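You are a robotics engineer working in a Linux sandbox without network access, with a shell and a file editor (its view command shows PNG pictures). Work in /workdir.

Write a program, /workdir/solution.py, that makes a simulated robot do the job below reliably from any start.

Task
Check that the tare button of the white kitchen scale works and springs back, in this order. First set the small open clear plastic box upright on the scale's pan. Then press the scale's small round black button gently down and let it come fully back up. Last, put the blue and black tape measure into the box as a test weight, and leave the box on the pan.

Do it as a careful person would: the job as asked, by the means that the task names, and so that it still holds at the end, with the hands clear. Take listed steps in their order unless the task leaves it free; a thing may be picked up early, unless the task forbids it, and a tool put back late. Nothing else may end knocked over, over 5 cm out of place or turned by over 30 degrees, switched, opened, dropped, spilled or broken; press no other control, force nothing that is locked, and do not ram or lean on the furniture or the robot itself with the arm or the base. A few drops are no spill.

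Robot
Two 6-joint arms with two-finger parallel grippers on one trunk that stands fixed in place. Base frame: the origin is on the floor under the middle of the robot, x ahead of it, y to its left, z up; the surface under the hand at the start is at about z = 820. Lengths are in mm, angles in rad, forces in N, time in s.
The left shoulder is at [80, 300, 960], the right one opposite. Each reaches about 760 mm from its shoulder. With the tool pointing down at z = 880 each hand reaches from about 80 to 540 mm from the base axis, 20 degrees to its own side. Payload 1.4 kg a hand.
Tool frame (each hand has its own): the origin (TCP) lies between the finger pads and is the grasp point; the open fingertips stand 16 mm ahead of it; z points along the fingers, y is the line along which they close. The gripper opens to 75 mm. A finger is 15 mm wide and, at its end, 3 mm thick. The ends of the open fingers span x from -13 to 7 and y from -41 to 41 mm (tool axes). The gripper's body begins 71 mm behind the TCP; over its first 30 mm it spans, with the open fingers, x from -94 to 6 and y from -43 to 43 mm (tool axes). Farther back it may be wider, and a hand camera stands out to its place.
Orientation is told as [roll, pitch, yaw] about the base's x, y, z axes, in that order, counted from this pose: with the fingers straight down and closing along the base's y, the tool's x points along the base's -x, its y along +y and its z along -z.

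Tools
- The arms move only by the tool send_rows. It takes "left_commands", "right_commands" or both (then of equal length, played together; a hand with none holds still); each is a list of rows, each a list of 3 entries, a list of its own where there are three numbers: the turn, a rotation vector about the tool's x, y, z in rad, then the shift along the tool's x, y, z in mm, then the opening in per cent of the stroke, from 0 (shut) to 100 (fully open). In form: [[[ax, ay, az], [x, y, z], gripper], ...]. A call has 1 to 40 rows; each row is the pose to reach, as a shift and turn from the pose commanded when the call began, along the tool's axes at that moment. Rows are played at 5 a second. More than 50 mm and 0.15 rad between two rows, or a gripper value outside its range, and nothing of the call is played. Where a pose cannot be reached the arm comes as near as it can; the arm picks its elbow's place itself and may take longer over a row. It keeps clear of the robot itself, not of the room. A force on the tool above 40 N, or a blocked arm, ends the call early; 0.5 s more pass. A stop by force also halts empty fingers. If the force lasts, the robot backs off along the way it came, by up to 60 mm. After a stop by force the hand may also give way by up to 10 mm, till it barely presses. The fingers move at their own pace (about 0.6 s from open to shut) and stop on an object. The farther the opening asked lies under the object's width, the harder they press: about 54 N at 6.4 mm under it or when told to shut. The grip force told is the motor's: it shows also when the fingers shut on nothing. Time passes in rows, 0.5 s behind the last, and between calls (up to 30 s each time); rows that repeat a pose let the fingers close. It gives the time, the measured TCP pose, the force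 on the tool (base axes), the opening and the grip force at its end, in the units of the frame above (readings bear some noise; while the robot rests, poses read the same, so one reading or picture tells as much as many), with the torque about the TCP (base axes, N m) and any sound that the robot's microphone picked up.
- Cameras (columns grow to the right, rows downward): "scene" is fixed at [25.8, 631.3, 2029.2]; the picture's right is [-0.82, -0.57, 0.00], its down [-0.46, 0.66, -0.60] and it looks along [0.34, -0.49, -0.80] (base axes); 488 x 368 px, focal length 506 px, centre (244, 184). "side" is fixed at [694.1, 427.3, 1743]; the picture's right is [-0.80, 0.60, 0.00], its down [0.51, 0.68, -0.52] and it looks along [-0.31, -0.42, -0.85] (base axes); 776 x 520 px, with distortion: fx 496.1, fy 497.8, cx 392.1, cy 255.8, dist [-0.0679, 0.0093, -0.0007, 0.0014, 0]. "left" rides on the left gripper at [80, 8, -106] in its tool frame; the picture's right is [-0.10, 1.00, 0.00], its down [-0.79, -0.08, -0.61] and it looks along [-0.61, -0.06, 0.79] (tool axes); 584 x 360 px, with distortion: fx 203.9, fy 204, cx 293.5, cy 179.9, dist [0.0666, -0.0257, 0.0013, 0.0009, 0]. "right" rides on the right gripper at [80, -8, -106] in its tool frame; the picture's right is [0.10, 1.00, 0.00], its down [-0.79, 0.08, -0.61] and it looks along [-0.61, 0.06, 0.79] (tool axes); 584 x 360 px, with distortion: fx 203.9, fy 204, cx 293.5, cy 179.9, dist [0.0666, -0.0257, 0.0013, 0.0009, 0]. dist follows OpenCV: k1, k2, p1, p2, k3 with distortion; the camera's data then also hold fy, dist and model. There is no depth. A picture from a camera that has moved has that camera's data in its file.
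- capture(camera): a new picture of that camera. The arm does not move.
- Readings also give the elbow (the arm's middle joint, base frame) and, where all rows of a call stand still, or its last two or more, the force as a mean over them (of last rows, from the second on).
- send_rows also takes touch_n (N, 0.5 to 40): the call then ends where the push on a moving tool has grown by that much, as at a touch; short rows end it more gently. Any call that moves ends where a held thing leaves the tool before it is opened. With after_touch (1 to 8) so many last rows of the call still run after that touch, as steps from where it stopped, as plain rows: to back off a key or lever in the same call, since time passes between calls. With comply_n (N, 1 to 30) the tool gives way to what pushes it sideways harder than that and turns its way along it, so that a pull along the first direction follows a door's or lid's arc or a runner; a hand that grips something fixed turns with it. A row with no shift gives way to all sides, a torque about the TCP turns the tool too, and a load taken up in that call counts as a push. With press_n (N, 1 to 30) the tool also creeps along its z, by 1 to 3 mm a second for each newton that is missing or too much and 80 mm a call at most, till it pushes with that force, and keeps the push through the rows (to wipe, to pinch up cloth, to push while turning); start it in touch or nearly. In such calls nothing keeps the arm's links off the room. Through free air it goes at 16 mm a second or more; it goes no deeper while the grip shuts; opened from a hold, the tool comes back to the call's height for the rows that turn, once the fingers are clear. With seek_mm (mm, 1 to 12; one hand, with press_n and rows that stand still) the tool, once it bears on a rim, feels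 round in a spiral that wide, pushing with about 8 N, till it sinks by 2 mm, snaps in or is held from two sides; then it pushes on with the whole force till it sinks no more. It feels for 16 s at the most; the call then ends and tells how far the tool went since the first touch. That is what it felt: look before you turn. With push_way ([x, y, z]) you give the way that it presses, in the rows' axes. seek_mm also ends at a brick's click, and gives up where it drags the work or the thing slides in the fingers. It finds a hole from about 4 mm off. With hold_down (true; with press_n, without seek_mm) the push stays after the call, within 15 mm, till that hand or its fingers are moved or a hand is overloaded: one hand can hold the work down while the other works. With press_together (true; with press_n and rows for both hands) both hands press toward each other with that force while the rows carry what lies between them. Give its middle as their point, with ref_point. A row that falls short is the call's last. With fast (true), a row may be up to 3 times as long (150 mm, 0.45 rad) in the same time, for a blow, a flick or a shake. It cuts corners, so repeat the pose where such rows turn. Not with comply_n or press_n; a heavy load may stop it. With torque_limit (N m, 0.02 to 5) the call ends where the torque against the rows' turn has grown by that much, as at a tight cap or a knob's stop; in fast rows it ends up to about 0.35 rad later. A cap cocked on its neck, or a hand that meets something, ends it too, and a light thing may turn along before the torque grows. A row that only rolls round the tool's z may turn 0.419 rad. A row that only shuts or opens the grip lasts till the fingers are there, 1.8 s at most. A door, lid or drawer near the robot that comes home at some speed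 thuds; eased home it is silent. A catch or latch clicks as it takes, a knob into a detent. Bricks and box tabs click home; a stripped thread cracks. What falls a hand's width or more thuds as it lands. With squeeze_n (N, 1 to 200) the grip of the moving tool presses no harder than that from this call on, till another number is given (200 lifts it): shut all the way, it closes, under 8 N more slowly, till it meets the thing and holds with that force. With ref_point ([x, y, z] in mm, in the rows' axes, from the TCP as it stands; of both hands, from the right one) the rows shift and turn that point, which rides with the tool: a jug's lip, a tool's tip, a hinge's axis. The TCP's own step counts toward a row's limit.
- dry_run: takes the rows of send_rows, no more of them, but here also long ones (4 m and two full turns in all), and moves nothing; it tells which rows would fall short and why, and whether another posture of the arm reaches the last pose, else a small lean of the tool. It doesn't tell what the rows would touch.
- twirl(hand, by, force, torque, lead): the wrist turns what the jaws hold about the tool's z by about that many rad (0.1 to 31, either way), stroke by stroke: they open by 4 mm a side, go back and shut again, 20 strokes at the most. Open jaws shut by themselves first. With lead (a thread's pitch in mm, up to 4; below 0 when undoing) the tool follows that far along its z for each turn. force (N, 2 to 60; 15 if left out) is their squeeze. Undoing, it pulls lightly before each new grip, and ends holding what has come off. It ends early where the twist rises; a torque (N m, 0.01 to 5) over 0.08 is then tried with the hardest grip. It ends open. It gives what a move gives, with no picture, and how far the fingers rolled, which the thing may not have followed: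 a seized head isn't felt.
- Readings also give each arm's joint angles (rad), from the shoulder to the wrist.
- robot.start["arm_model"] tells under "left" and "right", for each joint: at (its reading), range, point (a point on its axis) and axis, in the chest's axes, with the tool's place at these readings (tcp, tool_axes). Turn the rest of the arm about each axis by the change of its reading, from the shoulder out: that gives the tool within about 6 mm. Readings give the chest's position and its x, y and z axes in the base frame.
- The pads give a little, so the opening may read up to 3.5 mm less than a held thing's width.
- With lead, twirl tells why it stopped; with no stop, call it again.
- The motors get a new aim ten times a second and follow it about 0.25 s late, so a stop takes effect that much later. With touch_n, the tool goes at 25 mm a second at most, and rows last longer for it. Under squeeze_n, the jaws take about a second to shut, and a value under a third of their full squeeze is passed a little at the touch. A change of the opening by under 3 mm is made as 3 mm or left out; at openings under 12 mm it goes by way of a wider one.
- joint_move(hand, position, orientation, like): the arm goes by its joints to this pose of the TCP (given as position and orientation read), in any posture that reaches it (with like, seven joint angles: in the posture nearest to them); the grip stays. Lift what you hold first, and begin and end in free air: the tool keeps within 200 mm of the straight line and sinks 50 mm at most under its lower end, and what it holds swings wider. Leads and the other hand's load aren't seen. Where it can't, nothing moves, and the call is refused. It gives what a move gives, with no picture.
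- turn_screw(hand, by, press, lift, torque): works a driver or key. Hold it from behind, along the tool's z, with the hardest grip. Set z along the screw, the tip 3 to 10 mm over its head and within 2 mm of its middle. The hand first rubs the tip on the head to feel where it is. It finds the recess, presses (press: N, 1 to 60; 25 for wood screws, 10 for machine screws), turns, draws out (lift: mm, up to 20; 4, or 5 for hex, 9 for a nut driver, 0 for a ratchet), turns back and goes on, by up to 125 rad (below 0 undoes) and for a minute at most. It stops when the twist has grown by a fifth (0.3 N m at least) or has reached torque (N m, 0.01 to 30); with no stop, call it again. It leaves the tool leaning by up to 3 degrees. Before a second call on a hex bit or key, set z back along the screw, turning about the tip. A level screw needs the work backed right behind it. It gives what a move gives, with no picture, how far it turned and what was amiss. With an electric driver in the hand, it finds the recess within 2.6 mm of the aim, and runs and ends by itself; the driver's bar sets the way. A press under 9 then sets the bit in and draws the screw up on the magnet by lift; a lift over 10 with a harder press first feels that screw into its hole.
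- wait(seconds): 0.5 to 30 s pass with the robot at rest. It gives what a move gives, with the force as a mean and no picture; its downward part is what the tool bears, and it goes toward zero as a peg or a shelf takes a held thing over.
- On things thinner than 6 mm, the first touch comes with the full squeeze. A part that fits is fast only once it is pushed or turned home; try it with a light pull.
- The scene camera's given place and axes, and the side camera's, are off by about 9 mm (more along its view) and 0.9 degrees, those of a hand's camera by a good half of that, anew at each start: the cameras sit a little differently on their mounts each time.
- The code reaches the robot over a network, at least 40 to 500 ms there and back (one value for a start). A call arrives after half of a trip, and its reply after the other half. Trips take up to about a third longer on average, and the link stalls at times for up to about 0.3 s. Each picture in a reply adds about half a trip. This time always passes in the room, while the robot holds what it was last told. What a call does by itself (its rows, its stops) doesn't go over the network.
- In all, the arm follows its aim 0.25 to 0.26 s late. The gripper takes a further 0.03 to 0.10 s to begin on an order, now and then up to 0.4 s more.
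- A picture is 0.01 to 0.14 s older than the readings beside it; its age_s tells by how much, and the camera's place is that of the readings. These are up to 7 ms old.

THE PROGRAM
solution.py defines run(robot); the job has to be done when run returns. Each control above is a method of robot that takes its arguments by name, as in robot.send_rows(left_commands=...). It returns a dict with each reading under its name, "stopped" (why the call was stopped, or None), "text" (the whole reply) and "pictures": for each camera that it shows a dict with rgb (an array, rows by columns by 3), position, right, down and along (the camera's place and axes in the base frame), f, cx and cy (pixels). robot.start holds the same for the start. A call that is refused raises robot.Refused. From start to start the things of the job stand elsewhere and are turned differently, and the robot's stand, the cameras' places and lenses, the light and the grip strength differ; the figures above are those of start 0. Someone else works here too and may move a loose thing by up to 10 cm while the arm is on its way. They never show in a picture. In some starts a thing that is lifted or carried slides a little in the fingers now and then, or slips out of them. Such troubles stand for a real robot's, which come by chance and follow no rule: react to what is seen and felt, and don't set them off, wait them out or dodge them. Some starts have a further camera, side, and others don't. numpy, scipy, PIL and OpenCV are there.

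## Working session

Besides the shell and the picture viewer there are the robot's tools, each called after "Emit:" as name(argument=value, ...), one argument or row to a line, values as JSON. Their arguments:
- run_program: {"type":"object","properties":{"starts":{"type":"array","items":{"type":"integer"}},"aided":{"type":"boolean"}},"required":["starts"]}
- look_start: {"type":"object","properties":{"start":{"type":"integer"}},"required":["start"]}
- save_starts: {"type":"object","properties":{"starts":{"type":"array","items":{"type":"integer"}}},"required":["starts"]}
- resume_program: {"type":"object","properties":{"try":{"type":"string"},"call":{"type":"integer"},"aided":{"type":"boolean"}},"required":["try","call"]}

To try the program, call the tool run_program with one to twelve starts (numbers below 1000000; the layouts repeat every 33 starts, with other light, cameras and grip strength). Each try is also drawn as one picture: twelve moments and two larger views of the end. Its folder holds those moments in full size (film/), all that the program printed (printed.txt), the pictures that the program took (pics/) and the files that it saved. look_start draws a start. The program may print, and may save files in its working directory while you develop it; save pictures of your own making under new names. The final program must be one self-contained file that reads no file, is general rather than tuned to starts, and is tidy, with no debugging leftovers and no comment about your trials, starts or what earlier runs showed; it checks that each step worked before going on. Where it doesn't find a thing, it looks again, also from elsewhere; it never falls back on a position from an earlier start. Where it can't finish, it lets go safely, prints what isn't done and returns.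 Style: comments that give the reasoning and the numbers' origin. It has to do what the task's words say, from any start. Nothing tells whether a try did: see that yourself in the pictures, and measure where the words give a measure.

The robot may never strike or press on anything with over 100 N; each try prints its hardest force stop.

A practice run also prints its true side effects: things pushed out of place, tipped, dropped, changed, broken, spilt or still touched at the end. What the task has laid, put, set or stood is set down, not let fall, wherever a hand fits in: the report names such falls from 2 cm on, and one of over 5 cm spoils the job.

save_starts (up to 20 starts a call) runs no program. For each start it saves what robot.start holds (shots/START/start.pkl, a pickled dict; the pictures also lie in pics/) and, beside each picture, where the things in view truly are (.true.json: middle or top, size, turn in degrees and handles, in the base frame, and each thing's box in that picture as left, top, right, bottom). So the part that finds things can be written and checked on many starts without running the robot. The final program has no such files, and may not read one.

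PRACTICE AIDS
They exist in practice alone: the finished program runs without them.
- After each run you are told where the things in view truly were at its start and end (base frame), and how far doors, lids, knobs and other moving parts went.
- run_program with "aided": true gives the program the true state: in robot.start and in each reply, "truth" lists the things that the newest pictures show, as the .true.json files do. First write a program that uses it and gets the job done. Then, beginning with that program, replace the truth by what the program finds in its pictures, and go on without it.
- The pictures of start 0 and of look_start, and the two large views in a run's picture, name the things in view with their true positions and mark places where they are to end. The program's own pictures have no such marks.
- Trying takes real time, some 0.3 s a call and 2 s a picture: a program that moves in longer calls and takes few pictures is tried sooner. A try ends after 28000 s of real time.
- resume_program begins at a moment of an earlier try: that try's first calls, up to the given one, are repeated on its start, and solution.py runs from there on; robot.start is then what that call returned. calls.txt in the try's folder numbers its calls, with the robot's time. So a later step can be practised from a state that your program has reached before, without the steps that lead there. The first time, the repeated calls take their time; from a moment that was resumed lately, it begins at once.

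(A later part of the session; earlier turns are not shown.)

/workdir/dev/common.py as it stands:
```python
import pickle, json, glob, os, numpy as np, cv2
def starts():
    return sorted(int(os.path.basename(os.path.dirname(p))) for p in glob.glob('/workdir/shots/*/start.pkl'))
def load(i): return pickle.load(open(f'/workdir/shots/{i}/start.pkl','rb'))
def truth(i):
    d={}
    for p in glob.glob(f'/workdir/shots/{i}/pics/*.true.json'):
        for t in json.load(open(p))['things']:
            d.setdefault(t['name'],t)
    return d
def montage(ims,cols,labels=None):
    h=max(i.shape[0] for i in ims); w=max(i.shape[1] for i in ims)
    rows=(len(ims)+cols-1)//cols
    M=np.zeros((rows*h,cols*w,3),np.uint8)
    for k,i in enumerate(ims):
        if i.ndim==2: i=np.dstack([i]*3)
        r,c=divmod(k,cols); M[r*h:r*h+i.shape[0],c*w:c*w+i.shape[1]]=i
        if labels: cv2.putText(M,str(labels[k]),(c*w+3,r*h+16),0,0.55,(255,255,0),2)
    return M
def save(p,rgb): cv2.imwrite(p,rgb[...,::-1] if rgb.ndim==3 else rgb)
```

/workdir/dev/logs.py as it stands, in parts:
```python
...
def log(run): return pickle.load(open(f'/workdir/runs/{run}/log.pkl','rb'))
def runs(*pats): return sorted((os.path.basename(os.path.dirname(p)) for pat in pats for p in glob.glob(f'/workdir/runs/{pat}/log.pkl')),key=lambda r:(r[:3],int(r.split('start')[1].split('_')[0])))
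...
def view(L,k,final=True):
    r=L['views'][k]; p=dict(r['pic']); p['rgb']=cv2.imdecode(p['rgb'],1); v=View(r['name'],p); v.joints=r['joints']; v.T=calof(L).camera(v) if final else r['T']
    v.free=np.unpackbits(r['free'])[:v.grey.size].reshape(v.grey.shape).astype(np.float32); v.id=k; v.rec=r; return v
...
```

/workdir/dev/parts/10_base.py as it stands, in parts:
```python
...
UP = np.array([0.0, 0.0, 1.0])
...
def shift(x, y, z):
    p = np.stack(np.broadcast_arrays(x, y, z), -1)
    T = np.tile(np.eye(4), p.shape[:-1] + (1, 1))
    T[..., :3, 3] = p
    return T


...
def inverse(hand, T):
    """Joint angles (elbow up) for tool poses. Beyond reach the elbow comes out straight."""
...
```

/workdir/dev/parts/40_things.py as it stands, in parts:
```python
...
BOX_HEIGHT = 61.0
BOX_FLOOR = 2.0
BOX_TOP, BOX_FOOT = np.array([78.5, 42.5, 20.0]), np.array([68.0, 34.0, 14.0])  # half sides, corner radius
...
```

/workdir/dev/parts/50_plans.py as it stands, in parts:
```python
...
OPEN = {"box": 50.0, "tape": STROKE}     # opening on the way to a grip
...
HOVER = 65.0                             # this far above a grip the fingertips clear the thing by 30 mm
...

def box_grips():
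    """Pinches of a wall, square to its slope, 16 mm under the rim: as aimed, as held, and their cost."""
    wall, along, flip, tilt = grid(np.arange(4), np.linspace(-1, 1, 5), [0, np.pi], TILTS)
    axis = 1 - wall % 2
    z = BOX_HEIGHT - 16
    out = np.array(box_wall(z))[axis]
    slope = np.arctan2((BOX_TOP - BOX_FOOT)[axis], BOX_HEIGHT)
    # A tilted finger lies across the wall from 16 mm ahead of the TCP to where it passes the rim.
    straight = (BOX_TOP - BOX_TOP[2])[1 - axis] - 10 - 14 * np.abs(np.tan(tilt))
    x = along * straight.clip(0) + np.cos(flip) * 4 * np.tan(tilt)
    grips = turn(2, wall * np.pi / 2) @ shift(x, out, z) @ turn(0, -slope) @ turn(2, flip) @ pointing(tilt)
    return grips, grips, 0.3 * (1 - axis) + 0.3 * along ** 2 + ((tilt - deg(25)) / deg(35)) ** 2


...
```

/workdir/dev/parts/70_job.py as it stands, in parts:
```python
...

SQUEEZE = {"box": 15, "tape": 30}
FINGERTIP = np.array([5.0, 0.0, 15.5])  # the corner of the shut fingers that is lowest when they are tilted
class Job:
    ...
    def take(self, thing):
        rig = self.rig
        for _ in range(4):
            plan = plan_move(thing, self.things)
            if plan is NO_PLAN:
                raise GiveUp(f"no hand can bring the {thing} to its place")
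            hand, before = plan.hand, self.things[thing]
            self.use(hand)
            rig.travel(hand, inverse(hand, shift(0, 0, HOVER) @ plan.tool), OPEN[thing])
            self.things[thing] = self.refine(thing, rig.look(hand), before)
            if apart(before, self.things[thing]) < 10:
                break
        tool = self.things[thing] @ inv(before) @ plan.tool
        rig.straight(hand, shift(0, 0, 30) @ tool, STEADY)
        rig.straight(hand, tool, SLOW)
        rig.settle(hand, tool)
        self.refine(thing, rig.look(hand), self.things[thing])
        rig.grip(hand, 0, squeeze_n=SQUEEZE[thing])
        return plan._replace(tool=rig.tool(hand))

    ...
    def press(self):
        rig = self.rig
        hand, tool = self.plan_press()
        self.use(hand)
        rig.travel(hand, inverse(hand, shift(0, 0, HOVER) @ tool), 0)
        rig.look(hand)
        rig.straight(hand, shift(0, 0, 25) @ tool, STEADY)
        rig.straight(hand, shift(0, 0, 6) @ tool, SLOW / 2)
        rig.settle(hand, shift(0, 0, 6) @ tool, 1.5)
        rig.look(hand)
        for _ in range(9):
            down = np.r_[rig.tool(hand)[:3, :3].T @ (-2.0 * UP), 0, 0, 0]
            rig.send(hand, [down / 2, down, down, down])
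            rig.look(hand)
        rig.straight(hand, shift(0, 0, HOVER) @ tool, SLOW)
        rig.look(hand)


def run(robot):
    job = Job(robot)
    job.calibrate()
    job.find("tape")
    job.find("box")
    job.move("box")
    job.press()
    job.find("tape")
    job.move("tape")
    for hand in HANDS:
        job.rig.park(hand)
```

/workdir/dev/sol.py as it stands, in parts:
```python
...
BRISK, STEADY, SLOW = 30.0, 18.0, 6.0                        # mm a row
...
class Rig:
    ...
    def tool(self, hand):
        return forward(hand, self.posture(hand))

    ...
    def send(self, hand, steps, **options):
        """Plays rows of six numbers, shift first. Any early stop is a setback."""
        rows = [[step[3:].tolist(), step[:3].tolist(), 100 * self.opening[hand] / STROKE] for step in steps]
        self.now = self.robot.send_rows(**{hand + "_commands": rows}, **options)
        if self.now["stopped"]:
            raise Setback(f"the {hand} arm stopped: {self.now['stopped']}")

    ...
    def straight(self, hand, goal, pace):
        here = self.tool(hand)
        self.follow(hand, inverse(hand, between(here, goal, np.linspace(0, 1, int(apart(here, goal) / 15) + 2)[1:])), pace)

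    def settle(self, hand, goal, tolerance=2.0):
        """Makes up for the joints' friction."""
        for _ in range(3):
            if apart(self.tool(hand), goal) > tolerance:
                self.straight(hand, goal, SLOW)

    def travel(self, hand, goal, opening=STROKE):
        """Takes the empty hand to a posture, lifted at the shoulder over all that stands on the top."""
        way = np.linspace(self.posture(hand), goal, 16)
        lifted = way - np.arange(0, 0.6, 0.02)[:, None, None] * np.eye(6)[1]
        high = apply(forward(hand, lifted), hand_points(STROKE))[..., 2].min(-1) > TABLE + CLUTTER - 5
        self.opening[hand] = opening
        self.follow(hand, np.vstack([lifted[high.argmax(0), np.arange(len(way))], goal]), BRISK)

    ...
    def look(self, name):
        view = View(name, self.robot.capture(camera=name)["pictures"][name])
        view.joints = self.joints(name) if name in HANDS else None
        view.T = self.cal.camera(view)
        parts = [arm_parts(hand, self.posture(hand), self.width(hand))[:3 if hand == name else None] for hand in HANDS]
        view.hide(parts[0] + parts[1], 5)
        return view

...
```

View /workdir/dev/z.png

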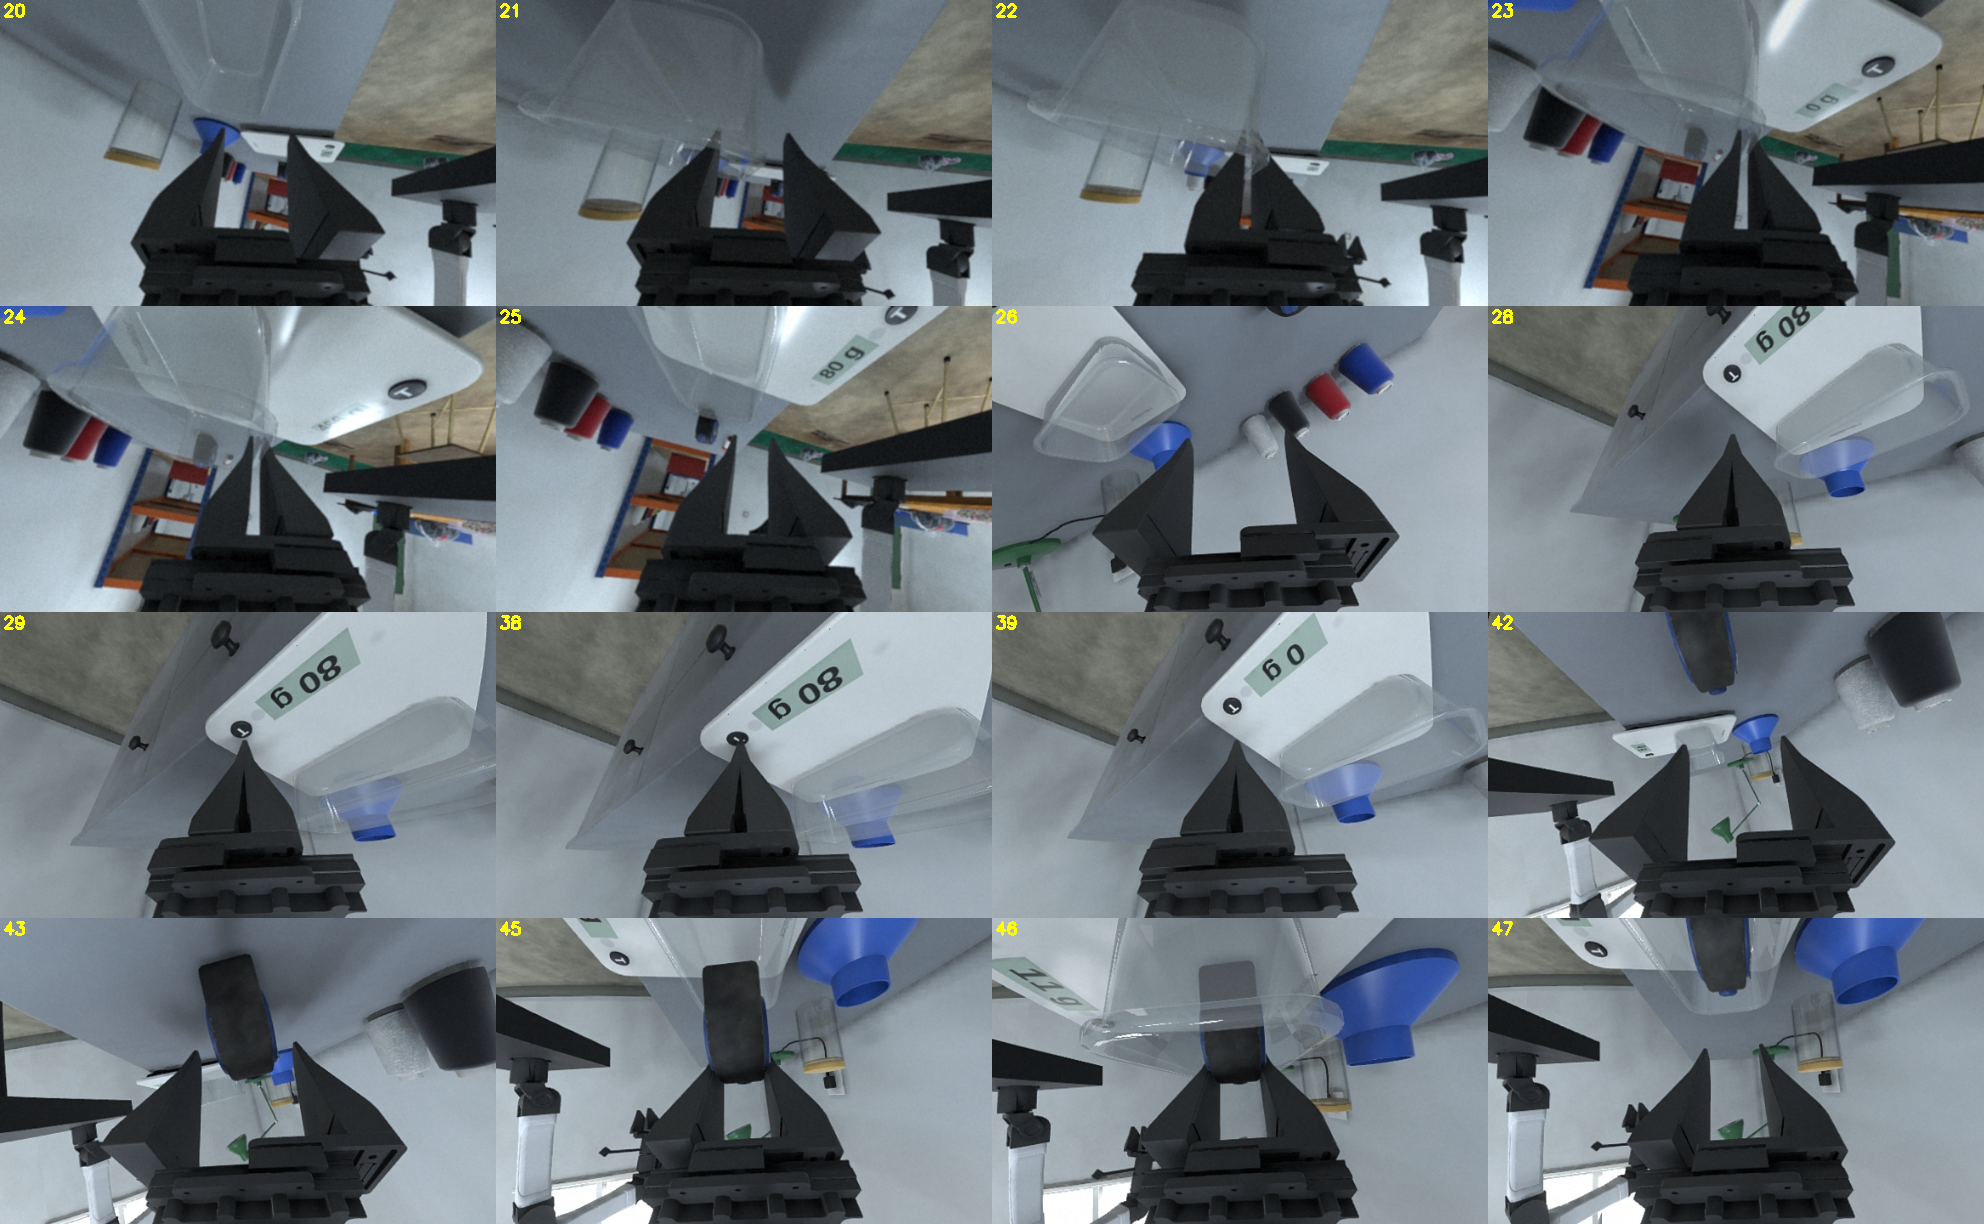

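```bash
cd /workdir/dev
python - <<'E'
s=open('parts/40_things.py').read(); s=s.replace('BOX_FLOOR = 2.0','BOX_FLOOR = 4.0'); open('parts/40_things.py','w').write(s)
s=open('parts/50_plans.py').read()
s=s.replace('''def box_grips():''','''def hover(tool):
    """Above a grip and drawn back, so that the hand's camera has the place in full view."""
    return shift(*(HOVER * UP - 75 * tool[:3, 2] * [1, 1, 0])) @ tool


def box_grips():''')
open('parts/50_plans.py','w').write(s)
s=open('parts/70_job.py').read()
s=s.replace('rig.travel(hand, inverse(hand, shift(0, 0, HOVER) @ plan.tool), OPEN[thing])','rig.travel(hand, inverse(hand, hover(plan.tool)), OPEN[thing])')
s=s.replace('''        rig.straight(hand, shift(0, 0, 30) @ tool, STEADY)
        rig.straight(hand, tool, SLOW)''','''        rig.straight(hand, shift(0, 0, 48) @ tool, STEADY)
        self.refine(thing, rig.look(hand), self.things[thing])
        rig.straight(hand, tool, SLOW)''')
s=s.replace('SQUEEZE = {"box": 15, "tape": 30}','SQUEEZE = {"box": 25, "tape": 35}')
i=s.index('        rig.travel(hand, inverse(hand, shift(0, 0, HOVER) @ tool), 0)'); j=s.index('def run(robot)')
s=s[:i]+'''        rig.travel(hand, inverse(hand, hover(tool)), 0)
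        rig.look(hand)
        rig.straight(hand, shift(0, 0, 25) @ tool, STEADY)
        rig.straight(hand, shift(0, 0, 9) @ tool, SLOW / 2)
        rig.settle(hand, shift(0, 0, 9) @ tool, 1.5)
        rig.look(hand)
        free = enough = None
        for _ in range(25):
            down = np.r_[rig.tool(hand)[:3, :3].T @ (-2.0 * UP), 0, 0, 0]
            rig.send(hand, [down / 2, down, down, down, down])
            force = rig.now[hand + "_mean force"][2]
            free = force if free is None else free
            rig.look(hand)
            if enough is None and "click" in rig.now.get("heard", ""):
                enough = 1.6 * (force - free) + 2.5
            if force - free > (enough or 14):
                break
        rig.straight(hand, shift(0, 0, 25) @ tool, SLOW)
        rig.straight(hand, hover(tool), STEADY)
        rig.look(hand)


'''+s[j:]
open('parts/70_job.py','w').write(s)
E
./build.sh log.py aided.py
```

```text
(no output)
```

Emit:
run_program(
  starts=[3,4,5,6,7,8,9,10,11,12,13,14],
  aided=true,
)

```text
start 3: the program ran to its end; ended at 303 s after 152 calls; force stops 0; side effects: none; picture: runs/006_start3/film.png
truly, at the start (base frame, mm): small lidded box middle [636.0, -291.0, 850.0], turned 102.0 degrees; kitchen scale pan top [690.0, 20.0, 838.0], turned -90.0 degrees; kitchen scale tare button middle [586.0, -35.0, 839.0], slid to -0.0 (shut 0.0, open 2.0); tape measure middle [659.0, 264.0, 853.0], turned -146.0 degrees; marker pen middle [642.0, 450.0, 829.0], turned 90.0 degrees; kitchen scale middle [672.0, 20.0, 829.0], turned -90.0 degrees; top packing chest drawer middle [635.0, -50.0, 644.0], slid to 0.0 (shut 0.0, open 368.0); thread cone middle [845.0, 265.0, 879.0], turned 90.0 degrees
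truly, at the end (base frame, mm): small lidded box middle [683.0, 10.0, 868.0], turned 149.0 degrees; kitchen scale pan top [690.0, 20.0, 838.0], turned -90.0 degrees; kitchen scale tare button middle [586.0, -35.0, 839.0], slid to -0.0 (shut 0.0, open 2.0); tape measure middle [674.0, 13.0, 875.0], turned 148.0 degrees
truly, parts that move: kitchen scale tare button slides from 0 (shut) to 2 (open) mm: -0 at the start, -0 to 2 on the way, -0 at the end; top packing chest drawer slides from 0 (shut) to 368 (open) mm: 0 at the start, 0 to 0 on the way, 0 at the end

start 4: the program ran to its end; ended at 289 s after 124 calls; force stops 1, the hardest at 81 N; side effects: none; picture: runs/006_start4/film.png
truly, at the start (base frame, mm): small lidded box middle [573.0, -191.0, 850.0], turned -2.0 degrees; kitchen scale pan top [518.0, 42.0, 838.0], turned -90.0 degrees; kitchen scale tare button middle [414.0, -13.0, 839.0], slid to -0.0 (shut 0.0, open 2.0); tape measure middle [562.0, 198.0, 853.0], turned -97.0 degrees; marker pen middle [470.0, 472.0, 829.0], turned 90.0 degrees; kitchen scale middle [500.0, 42.0, 829.0], turned -90.0 degrees; thread cone middle [745.0, 315.0, 879.0], turned 90.0 degrees; glass storage jar middle [730.0, -158.0, 886.0], turned 90.0 degrees; lid middle [730.0, -158.0, 954.0], turned 90.0 degrees; thread cone middle [770.0, 230.0, 879.0], turned 90.0 degrees; desk lamp cord middle [779.0, -377.0, 848.0]; thread cone middle [770.0, 420.0, 879.0], turned 90.0 degrees; thread cone middle [745.0, 505.0, 879.0], turned 90.0 degrees; top packing chest drawer middle [535.0, 0.0, 644.0], slid to 0.0 (shut 0.0, open 368.0); wide funnel middle [690.0, 2.0, 857.0], turned 90.0 degrees; desk lamp middle [651.0, -610.0, 1048.0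], turned -70.0 degrees
truly, at the end (base frame, mm): small lidded box middle [485.0, 40.0, 868.0], turned -30.0 degrees; kitchen scale pan top [518.0, 42.0, 838.0], turned -90.0 degrees; kitchen scale tare button middle [414.0, -13.0, 839.0], slid to -0.0 (shut 0.0, open 2.0); tape measure middle [547.0, 32.0, 932.0], turned -29.0 degrees; kitchen scale middle [500.0, 42.0, 829.0], turned -90.0 degrees; wide funnel middle [690.0, 2.0, 857.0], turned 90.0 degrees; top packing chest drawer middle [535.0, 0.0, 644.0], slid to 0.0 (shut 0.0, open 368.0); lid middle [730.0, -158.0, 954.0], turned 90.0 degrees; glass storage jar middle [730.0, -158.0, 886.0], turned 90.0 degrees; thread cone middle [770.0, 230.0, 879.0], turned 90.0 degrees; thread cone middle [745.0, 315.0, 879.0], turned 90.0 degrees; thread cone middle [770.0, 420.0, 879.0], turned 90.0 degrees; marker pen middle [470.0, 472.0, 829.0], turned 90.0 degrees
truly, parts that move: kitchen scale tare button slides from 0 (shut) to 2 (open) mm: -0 at the start, -0 to 2 on the way, -0 at the end; top packing chest drawer slides from 0 (shut) to 368 (open) mm: 0 at the start, 0 to 0 on the way, 0 at the end; desk lamp switch slides from 0 (shut) to 2 (open) mm: -0 at the start, -0 to -0 on the way, -0 at the end
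Traceback (most recent call last):
  File "solution.py", line 1031, in run
    try: _run(_Proxy(robot))
         ~~~~^^^^^^^^^^^^^^^
  File "solution.py", line 986, in run
    job.move("tape")
    ~~~~~~~~^^^^^^^^
  File "solution.py", line 933, in move
    rig.grip(hand, LET_GO[thing])
    ~~~~~~~~^^^^^^^^^^^^^^^^^^^^^
  File "solution.py", line 816, in grip
    self.send(hand, np.zeros((5, 6)), **options)
    ~~~~~~~~~^^^^^^^^^^^^^^^^^^^^^^^^^^^^^^^^^^^
  File "solution.py", line 771, in send
    raise Setback(f"the {hand} arm stopped: {self.now['stopped']}")
<run_path>.Setback: the left arm stopped: stopped in row 1 (left hand): the force on the tool passed its limit at 81 N (the readings are from after the stop); the commanded pose is now the measured one

start 5: the program ran to its end; ended at 317 s after 140 calls; force stops 0; side effects: none; picture: runs/006_start5/film.png
truly, at the start (base frame, mm): small lidded box middle [591.0, -204.0, 850.0], turned -134.0 degrees; kitchen scale pan top [568.0, 29.0, 838.0], turned -90.0 degrees; kitchen scale tare button middle [464.0, -26.0, 839.0], slid to -0.0 (shut 0.0, open 2.0); tape measure middle [480.0, 195.0, 853.0], turned 3.0 degrees; marker pen middle [520.0, 459.0, 829.0], turned 90.0 degrees; kitchen scale middle [550.0, 29.0, 829.0], turned -90.0 degrees; top packing chest drawer middle [585.0, -100.0, 644.0], slid to 0.0 (shut 0.0, open 368.0); glass storage jar middle [780.0, -171.0, 886.0], turned 90.0 degrees; thread cone middle [795.0, 215.0, 879.0], turned 90.0 degrees; lid middle [780.0, -171.0, 954.0], turned 90.0 degrees; thread cone middle [795.0, 405.0, 879.0], turned 90.0 degrees; thread cone middle [820.0, 320.0, 879.0], turned 90.0 degrees; wide funnel middle [740.0, -11.0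, 857.0], turned 90.0 degrees
truly, at the end (base frame, mm): small lidded box middle [569.0, 29.0, 868.0], turned 170.0 degrees; kitchen scale pan top [568.0, 29.0, 838.0], turned -90.0 degrees; kitchen scale tare button middle [464.0, -26.0, 839.0], slid to -0.0 (shut 0.0, open 2.0); tape measure middle [576.0, 27.0, 875.0], turned -9.0 degrees; marker pen middle [520.0, 459.0, 829.0], turned 90.0 degrees
truly, parts that move: kitchen scale tare button slides from 0 (shut) to 2 (open) mm: -0 at the start, -0 to 2 on the way, -0 at the end; top packing chest drawer slides from 0 (shut) to 368 (open) mm: 0 at the start, 0 to 0 on the way, 0 at the end

start 6: the program ran to its end; ended at 294 s after 145 calls; force stops 0; side effects: none; picture: runs/006_start6/film.png
truly, at the start (base frame, mm): small lidded box middle [526.0, -284.0, 850.0], turned 121.0 degrees; kitchen scale pan top [585.0, -30.0, 838.0], turned -90.0 degrees; kitchen scale tare button middle [481.0, -85.0, 839.0], slid to -0.0 (shut 0.0, open 2.0); tape measure middle [601.0, 309.0, 853.0], turned -70.0 degrees; marker pen middle [537.0, 400.0, 829.0], turned 90.0 degrees; kitchen scale middle [567.0, -30.0, 829.0], turned -90.0 degrees
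truly, at the end (base frame, mm): small lidded box middle [586.0, -30.0, 868.0], turned 150.0 degrees; kitchen scale pan top [585.0, -30.0, 838.0], turned -90.0 degrees; kitchen scale tare button middle [481.0, -85.0, 839.0], slid to -0.0 (shut 0.0, open 2.0); tape measure middle [584.0, -32.0, 875.0], turned -32.0 degrees; marker pen middle [537.0, 400.0, 829.0], turned 90.0 degrees
truly, parts that move: kitchen scale tare button slides from 0 (shut) to 2 (open) mm: -0 at the start, -0 to 2 on the way, -0 at the end; top packing chest drawer slides from 0 (shut) to 368 (open) mm: 0 at the start, 0 to 0 on the way, 0 at the end

start 7: the program ran to its end; ended at 319 s after 129 calls; force stops 0; side effects: none; picture: runs/006_start7/film.png
truly, at the start (base frame, mm): small lidded box middle [526.0, -282.0, 850.0], turned 154.0 degrees; kitchen scale pan top [518.0, -65.0, 838.0], turned -90.0 degrees; kitchen scale tare button middle [414.0, -120.0, 839.0], slid to -0.0 (shut 0.0, open 2.0); tape measure middle [567.0, 158.0, 853.0], turned -32.0 degrees; marker pen middle [470.0, 365.0, 829.0], turned 90.0 degrees; thread cone middle [745.0, 265.0, 879.0], turned 90.0 degrees; thread cone middle [770.0, 370.0, 879.0], turned 90.0 degrees; thread cone middle [745.0, 455.0, 879.0], turned 90.0 degrees; kitchen scale middle [500.0, -65.0, 829.0], turned -90.0 degrees; thread cone middle [770.0, 180.0, 879.0], turned 90.0 degrees; desk lamp middle [651.0, -660.0, 1048.0], turned -70.0 degrees; top packing chest drawer middle [535.0, -50.0, 644.0], slid to 0.0 (shut 0.0, open 368.0)
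truly, at the end (base frame, mm): small lidded box middle [521.0, -65.0, 868.0], turned 139.0 degrees; kitchen scale pan top [518.0, -65.0, 838.0], turned -90.0 degrees; kitchen scale tare button middle [414.0, -120.0, 839.0], slid to -0.0 (shut 0.0, open 2.0); tape measure middle [525.0, -68.0, 875.0], turned -41.0 degrees; marker pen middle [470.0, 365.0, 829.0], turned 90.0 degrees
truly, parts that move: kitchen scale tare button slides from 0 (shut) to 2 (open) mm: -0 at the start, -0 to 2 on the way, -0 at the end; top packing chest drawer slides from 0 (shut) to 368 (open) mm: 0 at the start, 0 to 0 on the way, 0 at the end; desk lamp switch slides from 0 (shut) to 2 (open) mm: -0 at the start, -0 to -0 on the way, -0 at the end

start 8: the program ran to its end; ended at 341 s after 140 calls; force stops 0; side effects: none; picture: runs/006_start8/film.png
truly, at the start (base frame, mm): small lidded box middle [581.0, -177.0, 850.0], turned 89.0 degrees; kitchen scale pan top [568.0, 75.0, 838.0], turned -90.0 degrees; kitchen scale tare button middle [464.0, 20.0, 839.0], slid to -0.0 (shut 0.0, open 2.0); tape measure middle [507.0, 330.0, 853.0], turned 70.0 degrees; marker pen middle [520.0, 505.0, 829.0], turned 90.0 degrees; kitchen scale middle [550.0, 75.0, 829.0], turned -90.0 degrees; top packing chest drawer middle [585.0, -50.0, 644.0], slid to 0.0 (shut 0.0, open 368.0); thread cone middle [795.0, 265.0, 879.0], turned 90.0 degrees; glass storage jar middle [780.0, -125.0, 886.0], turned 90.0 degrees; thread cone middle [795.0, 455.0, 879.0], turned 90.0 degrees; lid middle [780.0, -125.0, 954.0], turned 90.0 degrees; thread cone middle [820.0, 370.0, 879.0], turned 90.0 degrees; wide funnel middle [740.0, 35.0, 857.0], turned 90.0 degrees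; thread cone middle [820.0, 180.0, 879.0], turned 90.0 degrees
truly, at the end (base frame, mm): small lidded box middle [572.0, 78.0, 868.0], turned 30.0 degrees; kitchen scale pan top [568.0, 75.0, 838.0], turned -90.0 degrees; kitchen scale tare button middle [464.0, 20.0, 839.0], slid to -0.0 (shut 0.0, open 2.0); tape measure middle [574.0, 76.0, 875.0], turned 30.0 degrees; marker pen middle [520.0, 505.0, 829.0], turned 90.0 degrees
truly, parts that move: kitchen scale tare button slides from 0 (shut) to 2 (open) mm: -0 at the start, -0 to 2 on the way, -0 at the end; top packing chest drawer slides from 0 (shut) to 368 (open) mm: 0 at the start, 0 to 0 on the way, 0 at the end

start 9: the program ran to its end; ended at 320 s after 156 calls; force stops 0; side effects: none; picture: runs/006_start9/film.png
truly, at the start (base frame, mm): small lidded box middle [589.0, -241.0, 850.0], turned 154.0 degrees; kitchen scale pan top [601.0, 70.0, 838.0], turned -90.0 degrees; kitchen scale tare button middle [497.0, 15.0, 839.0], slid to -0.0 (shut 0.0, open 2.0); tape measure middle [470.0, 340.0, 853.0], turned -108.0 degrees; marker pen middle [553.0, 500.0, 829.0], turned 90.0 degrees; kitchen scale middle [583.0, 70.0, 829.0], turned -90.0 degrees; thread cone middle [795.0, 315.0, 879.0], turned 90.0 degrees; top packing chest drawer middle [585.0, 0.0, 644.0], slid to 0.0 (shut 0.0, open 368.0); thread cone middle [820.0, 230.0, 879.0], turned 90.0 degrees; thread cone middle [820.0, 420.0, 879.0], turned 90.0 degrees; desk lamp cord middle [829.0, -377.0, 848.0]; thread cone middle [795.0, 505.0, 879.0], turned 90.0 degrees
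truly, at the end (base frame, mm): small lidded box middle [603.0, 69.0, 868.0], turned -171.0 degrees; kitchen scale pan top [601.0, 70.0, 838.0], turned -90.0 degrees; kitchen scale tare button middle [497.0, 15.0, 839.0], slid to -0.0 (shut 0.0, open 2.0); tape measure middle [610.0, 66.0, 875.0], turned -172.0 degrees; marker pen middle [553.0, 500.0, 829.0], turned 90.0 degrees
truly, parts that move: kitchen scale tare button slides from 0 (shut) to 2 (open) mm: -0 at the start, -0 to 2 on the way, -0 at the end; top packing chest drawer slides from 0 (shut) to 368 (open) mm: 0 at the start, 0 to 0 on the way, 0 at the end

start 10: the program ran to its end; ended at 297 s after 134 calls; force stops 0; side effects: none; picture: runs/006_start10/film.png
truly, at the start (base frame, mm): small lidded box middle [527.0, -269.0, 850.0], turned 18.0 degrees; kitchen scale pan top [568.0, -64.0, 838.0], turned -90.0 degrees; kitchen scale tare button middle [464.0, -119.0, 839.0], slid to -0.0 (shut 0.0, open 2.0); tape measure middle [503.0, 148.0, 853.0], turned -56.0 degrees; marker pen middle [520.0, 366.0, 829.0], turned 90.0 degrees; kitchen scale middle [550.0, -64.0, 829.0], turned -90.0 degrees; top packing chest drawer middle [585.0, -100.0, 644.0], slid to 0.0 (shut 0.0, open 368.0); glass storage jar middle [780.0, -264.0, 886.0], turned 90.0 degrees; lid middle [780.0, -264.0, 954.0], turned 90.0 degrees; wide funnel middle [740.0, -104.0, 857.0], turned 90.0 degrees; thread cone middle [795.0, 215.0, 879.0], turned 90.0 degrees; thread cone middle [795.0, 405.0, 879.0], turned 90.0 degrees; thread cone middle [820.0, 320.0, 879.0], turned 90.0 degrees
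truly, at the end (base frame, mm): small lidded box middle [570.0, -66.0, 868.0], turned -30.0 degrees; kitchen scale pan top [568.0, -64.0, 838.0], turned -90.0 degrees; kitchen scale tare button middle [464.0, -119.0, 839.0], slid to -0.0 (shut 0.0, open 2.0); tape measure middle [571.0, -69.0, 875.0], turned -31.0 degrees; marker pen middle [520.0, 366.0, 829.0], turned 90.0 degrees
truly, parts that move: kitchen scale tare button slides from 0 (shut) to 2 (open) mm: -0 at the start, -0 to 2 on the way, -0 at the end; top packing chest drawer slides from 0 (shut) to 368 (open) mm: 0 at the start, 0 to 0 on the way, 0 at the end

start 11: the program ran to its end; ended at 267 s after 136 calls; force stops 0; side effects: none; picture: runs/006_start11/film.png
truly, at the start (base frame, mm): small lidded box middle [444.0, -190.0, 850.0], turned 5.0 degrees; kitchen scale pan top [518.0, 126.0, 838.0], turned -90.0 degrees; kitchen scale tare button middle [414.0, 71.0, 839.0], slid to -0.0 (shut 0.0, open 2.0); tape measure middle [628.0, 270.0, 853.0], turned -26.0 degrees; kitchen scale middle [500.0, 126.0, 829.0], turned -90.0 degrees; marker pen middle [470.0, 556.0, 829.0], turned 90.0 degrees; thread cone middle [745.0, 315.0, 879.0], turned 90.0 degrees; wide funnel middle [690.0, 86.0, 857.0], turned 90.0 degrees; thread cone middle [770.0, 230.0, 879.0], turned 90.0 degrees; thread cone middle [770.0, 420.0, 879.0], turned 90.0 degrees; desk lamp cord middle [779.0, -377.0, 848.0]; thread cone middle [745.0, 505.0, 879.0], turned 90.0 degrees; glass storage jar middle [730.0, -74.0, 886.0], turned 90.0 degrees; lid middle [730.0, -74.0, 954.0], turned 90.0 degrees; top packing chest drawer middle [535.0, 0.0, 644.0], slid to 0.0 (shut 0.0, open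 368.0); desk lamp middle [651.0, -610.0, 1048.0], turned -70.0 degrees
truly, at the end (base frame, mm): small lidded box middle [524.0, 132.0, 868.0], turned 9.0 degrees; kitchen scale pan top [518.0, 126.0, 838.0], turned -90.0 degrees; kitchen scale tare button middle [414.0, 71.0, 839.0], slid to -0.0 (shut 0.0, open 2.0); tape measure middle [531.0, 133.0, 875.0], turned 9.0 degrees; marker pen middle [470.0, 556.0, 829.0], turned 90.0 degrees
truly, parts that move: kitchen scale tare button slides from 0 (shut) to 2 (open) mm: -0 at the start, -0 to 2 on the way, -0 at the end; top packing chest drawer slides from 0 (shut) to 368 (open) mm: 0 at the start, 0 to 0 on the way, 0 at the end

start 12: the program ran to its end; ended at 282 s after 142 calls; force stops 0; side effects: none; picture: runs/006_start12/film.png
truly, at the start (base frame, mm): small lidded box middle [448.0, -207.0, 850.0], turned 86.0 degrees; kitchen scale pan top [518.0, 20.0, 838.0], turned -90.0 degrees; kitchen scale tare button middle [414.0, -35.0, 839.0], slid to -0.0 (shut 0.0, open 2.0); tape measure middle [548.0, 351.0, 853.0], turned -3.0 degrees; marker pen middle [470.0, 450.0, 829.0], turned 90.0 degrees; kitchen scale middle [500.0, 20.0, 829.0], turned -90.0 degrees; thread cone middle [745.0, 315.0, 879.0], turned 90.0 degrees; thread cone middle [770.0, 230.0, 879.0], turned 90.0 degrees; thread cone middle [770.0, 420.0, 879.0], turned 90.0 degrees; thread cone middle [745.0, 505.0, 879.0], turned 90.0 degrees; top packing chest drawer middle [535.0, 0.0, 644.0], slid to 0.0 (shut 0.0, open 368.0); wide funnel middle [690.0, -20.0, 857.0], turned 90.0 degrees; glass storage jar middle [730.0, -180.0, 886.0], turned 90.0 degrees; lid middle [730.0, -180.0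, 954.0], turned 90.0 degrees
truly, at the end (base frame, mm): small lidded box middle [521.0, 20.0, 868.0], turned 100.0 degrees; kitchen scale pan top [518.0, 20.0, 838.0], turned -90.0 degrees; kitchen scale tare button middle [414.0, -35.0, 839.0], slid to -0.0 (shut 0.0, open 2.0); tape measure middle [525.0, 19.0, 875.0], turned -81.0 degrees; marker pen middle [470.0, 450.0, 829.0], turned 90.0 degrees
truly, parts that move: kitchen scale tare button slides from 0 (shut) to 2 (open) mm: -0 at the start, -0 to 2 on the way, -0 at the end; top packing chest drawer slides from 0 (shut) to 368 (open) mm: 0 at the start, 0 to 0 on the way, 0 at the end

start 13: the program ran to its end; ended at 298 s after 141 calls; force stops 0; side effects: none; picture: runs/006_start13/film.png
truly, at the start (base frame, mm): small lidded box middle [612.0, -353.0, 850.0], turned -2.0 degrees; kitchen scale pan top [568.0, -97.0, 838.0], turned -90.0 degrees; kitchen scale tare button middle [464.0, -152.0, 839.0], slid to -0.0 (shut 0.0, open 2.0); tape measure middle [495.0, 182.0, 853.0], turned 95.0 degrees; marker pen middle [520.0, 333.0, 829.0], turned 90.0 degrees; kitchen scale middle [550.0, -97.0, 829.0], turned -90.0 degrees; top packing chest drawer middle [585.0, -100.0, 644.0], slid to 0.0 (shut 0.0, open 368.0); glass storage jar middle [780.0, -297.0, 886.0], turned 90.0 degrees; wide funnel middle [740.0, -137.0, 857.0], turned 90.0 degrees; lid middle [780.0, -297.0, 954.0], turned 90.0 degrees; thread cone middle [795.0, 215.0, 879.0], turned 90.0 degrees; thread cone middle [795.0, 405.0, 879.0], turned 90.0 degrees; thread cone middle [820.0, 320.0, 879.0], turned 90.0 degrees
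truly, at the end (base frame, mm): small lidded box middle [569.0, -99.0, 868.0], turned -41.0 degrees; kitchen scale pan top [568.0, -97.0, 838.0], turned -90.0 degrees; kitchen scale tare button middle [464.0, -152.0, 839.0], slid to -0.0 (shut 0.0, open 2.0); tape measure middle [583.0, -108.0, 875.0], turned 139.0 degrees; marker pen middle [520.0, 333.0, 829.0], turned 90.0 degrees
truly, parts that move: kitchen scale tare button slides from 0 (shut) to 2 (open) mm: -0 at the start, -0 to 2 on the way, -0 at the end; top packing chest drawer slides from 0 (shut) to 368 (open) mm: 0 at the start, 0 to 0 on the way, 0 at the end; desk lamp switch slides from 0 (shut) to 2 (open) mm: -0 at the start, -0 to -0 on the way, -0 at the end

start 14: the program ran to its end; ended at 275 s after 136 calls; force stops 0; side effects: none; picture: runs/006_start14/film.png
truly, at the start (base frame, mm): small lidded box middle [635.0, -310.0, 850.0], turned 152.0 degrees; kitchen scale pan top [568.0, -67.0, 838.0], turned -90.0 degrees; kitchen scale tare button middle [464.0, -122.0, 839.0], slid to -0.0 (shut 0.0, open 2.0); tape measure middle [552.0, 79.0, 853.0], turned -88.0 degrees; marker pen middle [520.0, 363.0, 829.0], turned 90.0 degrees; kitchen scale middle [550.0, -67.0, 829.0], turned -90.0 degrees; glass storage jar middle [780.0, -267.0, 886.0], turned 90.0 degrees; lid middle [780.0, -267.0, 954.0], turned 90.0 degrees; wide funnel middle [740.0, -107.0, 857.0], turned 90.0 degrees; top packing chest drawer middle [585.0, -50.0, 644.0], slid to 0.0 (shut 0.0, open 368.0); thread cone middle [795.0, 265.0, 879.0], turned 90.0 degrees; thread cone middle [795.0, 455.0, 879.0], turned 90.0 degrees; thread cone middle [820.0, 370.0, 879.0], turned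 90.0 degrees; thread cone middle [820.0, 180.0, 879.0], turned 90.0 degrees; desk lamp cord middle [829.0, -427.0, 848.0]
truly, at the end (base frame, mm): small lidded box middle [573.0, -69.0, 868.0], turned 139.0 degrees; kitchen scale pan top [568.0, -67.0, 838.0], turned -90.0 degrees; kitchen scale tare button middle [464.0, -122.0, 839.0], slid to -0.0 (shut 0.0, open 2.0); tape measure middle [574.0, -72.0, 875.0], turned -41.0 degrees
truly, parts that move: kitchen scale tare button slides from 0 (shut) to 2 (open) mm: -0 at the start, -0 to 2 on the way, -0 at the end; top packing chest drawer slides from 0 (shut) to 368 (open) mm: 0 at the start, 0 to 0 on the way, 0 at the end; desk lamp switch slides from 0 (shut) to 2 (open) mm: -0 at the start, -0 to -0 on the way, -0 at the end
```

```bash
cd /workdir/dev; grep -v ^press ../runs/006_start4/notes.txt; echo; python - <<'E'
from logs import *
for r in runs('006*'):
    L=log(r); N=L['notes']; pr=[n for n in N if n.startswith('press')]
    import re
    rows=[(float(re.search(r'now (\S+)',n).group(1)),n) for n in pr]
    click=[n for v,n in rows if 'heard' in n]
    f=lambda n: n[n.index('tip')+4:n.index(' F ')]+' Fz '+n.split('] [')[1].split(',')[-1] if '] [' in n else n
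    print(r[4:],pr[0].split()[2],len(pr),'| free',f(pr[2]),'| click',[f(c) for c in click],'| last',f(pr[-2]))
L=log('006_start4'); n=len(L['views']); ids=list(range(n-8,n))
save('z.png',montage([cv2.resize(view(L,k).rgb,None,fx=.8,fy=.8) for k in ids],4,ids))
for m in L['moves'][-4:]: print(m[0],m[4][:4],len(m[2]['left_commands']),m[3]['left_position'],m[3]['left_force'],m[3]['stopped'])
E
```

```text
find tape [560.9 189.8 820. ] -98.0 tilt 1 rel scale [ 62. 156.   0.]
find box [ 568.5 -199.3  820. ] -3.0 tilt 0 rel scale [  73. -233.    0.]
refine 20 take box true-guess [ 0.   0.  -0.5] 0.0 tilt 0 0.0 foot 820.0 width 50.0 0.1 F [-9.9, 0.4, -1.2]
refine 21 take box true-guess [ 0.   0.  -0.5] 0.0 tilt 0 0.0 foot 820.0 width 50.0 0.1 F [-6.0, -0.9, -1.3]
refine 22 take box true-guess [ 0.   0.  -0.5] 0.0 tilt 0 0.0 foot 820.0 width 50.0 0.2 F [-0.3, -0.3, -0.6]
refine 23 move box true-guess [-0.4  4.6 -1. ] -1.1 tilt 1 1.0 foot 840.0 width 6.3 54.2 F [0.1, 0.5, -2.6]
refine 24 move box true-guess [-0.8  3.3 -2.6] -0.5 tilt 1 1.0 foot 870.0 width 6.3 54.0 F [-5.8, -6.1, -3.0]
refine 25 move box true-guess [-0.5  3.7 -1.3] -0.7 tilt 0 0.0 foot 838.0 width 6.3 53.8 F [0.7, 0.5, 2.9]
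refine 26 move box true-guess [ 1.   4.  -0.5] -1.0 tilt 0 0.0 foot 838.0 width 26.2 0.1 F [-5.9, -4.6, -2.9]
find box [516.6  38.2 838. ] -32.0 tilt 0 rel scale [19.  4. 18.]
find tape [560.9 189.8 820. ] -98.0 tilt 1 rel scale [ 62. 156.   0.]
refine 46 take tape true-guess [0. 0. 0.] 0.0 tilt 1 0.0 foot 820.0 width 74.9 0.2 F [-4.7, -1.6, -0.3]
refine 47 take tape true-guess [0. 0. 0.] 0.0 tilt 1 0.0 foot 820.0 width 74.9 0.1 F [-1.5, 0.8, 1.6]
refine 48 take tape true-guess [0. 0. 0.] 0.0 tilt 1 0.0 foot 820.0 width 74.9 0.1 F [-0.6, 1.1, 1.0]
refine 49 move tape true-guess [-0.1  0.2  4.1] -0.9 tilt 5 7.0 foot 837.0 width 32.2 34.7 F [-3.5, 1.2, -3.8]
refine 50 move tape true-guess [-0.2 -0.2  2.5] -0.7 tilt 1 1.0 foot 923.0 width 31.8 34.7 F [-9.2, 7.2, -7.0]
refine 51 move tape true-guess [-0.5  2.   8.4] 0.8 tilt 1 11.0 foot 898.0 width 31.8 33.1 F [-1.8, 2.1, 14.8]

start3 right 23 | free [-0.8 -0.4  8.5] now -0.0 Fz  1.0 | click ['[ 0.3 -0.  -1.2] now 1.1 Fz  3.37'] | last [ 6.5  2.1 -2.9] now 2.0 Fz  7.46
start4 right 15 | free [-0.1  0.3  7. ] now -0.0 Fz  1.25 | click ['[ 0.8  0.8 -3.2] now 1.0 Fz  3.06'] | last [ 0.6  1.1 -4.9] now 2.0 Fz  7.52
start5 left 20 | free [-0.8  0.4  7. ] now -0.0 Fz  -0.16 | click ['[ 1.2 -1.8  0.9] now 1.4 Fz  2.89'] | last [ 0.9 -1.9 -0.6] now 2.0 Fz  7.49
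start6 right 20 | free [-0.1 -0.2  7.1] now -0.0 Fz  -0.19 | click ['[ 2.2  1.1 -0.9] now 0.8 Fz  3.65'] | last [ 2.6  0.9 -2.6] now 2.0 Fz  9.77
start7 right 15 | free [0.5 0.8 6.9] now -0.0 Fz  1.81 | click ['[ 0.2  1.2 -1.5] now 1.3 Fz  4.74'] | last [ 0.4  1.1 -2.9] now 2.0 Fz  9.43
start8 right 19 | free [-1.9 -1.5  6.1] now -0.0 Fz  0.52 | click ['[-0.7 -0.8 -0.5] now 1.2 Fz  4.21'] | last [-0.7 -0.  -2.1] now 2.0 Fz  10.07
start9 right 26 | free [-0.7 -2.   5.2] now -0.0 Fz  -0.36 | click ['[ 1.4 -0.4 -0.6] now 0.8 Fz  3.48'] | last [ 8.9  4.6 -2.5] now 2.0 Fz  8.52
start10 right 16 | free [-0.4  0.3  7.7] now -0.0 Fz  1.72 | click ['[-1.4 -0.3 -2.4] now 0.9 Fz  3.93'] | last [-1.7 -0.2 -4.1] now 2.0 Fz  8.68
start11 left 18 | free [-1.9  0.7  5.6] now -0.0 Fz  -0.05 | click ['[-0.3  0.6 -2.1] now 1.4 Fz  3.53'] | last [-0.1  0.9 -3. ] now 2.0 Fz  9.42
start12 left 20 | free [-0.9  1.4  6.1] now -0.0 Fz  -0.93 | click ['[ 1.7 -2.   1.7] now 1.2 Fz  3.15'] | last [ 2.1 -1.7  0.2] now 2.0 Fz  8.25
start13 right 19 | free [-0.7  0.6  7. ] now -0.0 Fz  -0.43 | click ['[ 1.9  1.5 -0.7] now 1.6 Fz  3.62'] | last [ 2.1  1.7 -1.9] now 2.0 Fz  8.79
start14 right 17 | free [1.4 0.2 8.8] now -0.0 Fz  0.69 | click ['[3.6 1.  0.1] now 1.1 Fz  3.9'] | last [ 3.7  1.  -1.7] now 2.0 Fz  8.79
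119 ['send', 'follow', 'move', 'run'] 27 [519.4, 46.4, 972.8] [-9.2, 7.2, -7.0] None
121 ['send', 'follow', 'straight', 'move'] 12 [538.8, 34.5, 945.5] [3.3, -0.8, 7.6] None
122 ['send', 'follow', 'straight', 'move'] 24 [549.0, 27.4, 941.9] [-1.8, 2.1, 14.8] None
124 ['send', 'grip', 'move', 'run'] 5 [541.5, 35.5, 917.9] [-0.7, 0.6, -0.2] stopped in row 1 (left hand): the force on the tool passed its limit at 81 N (the readings are from after the stop); the commanded pose is now the measured one
```

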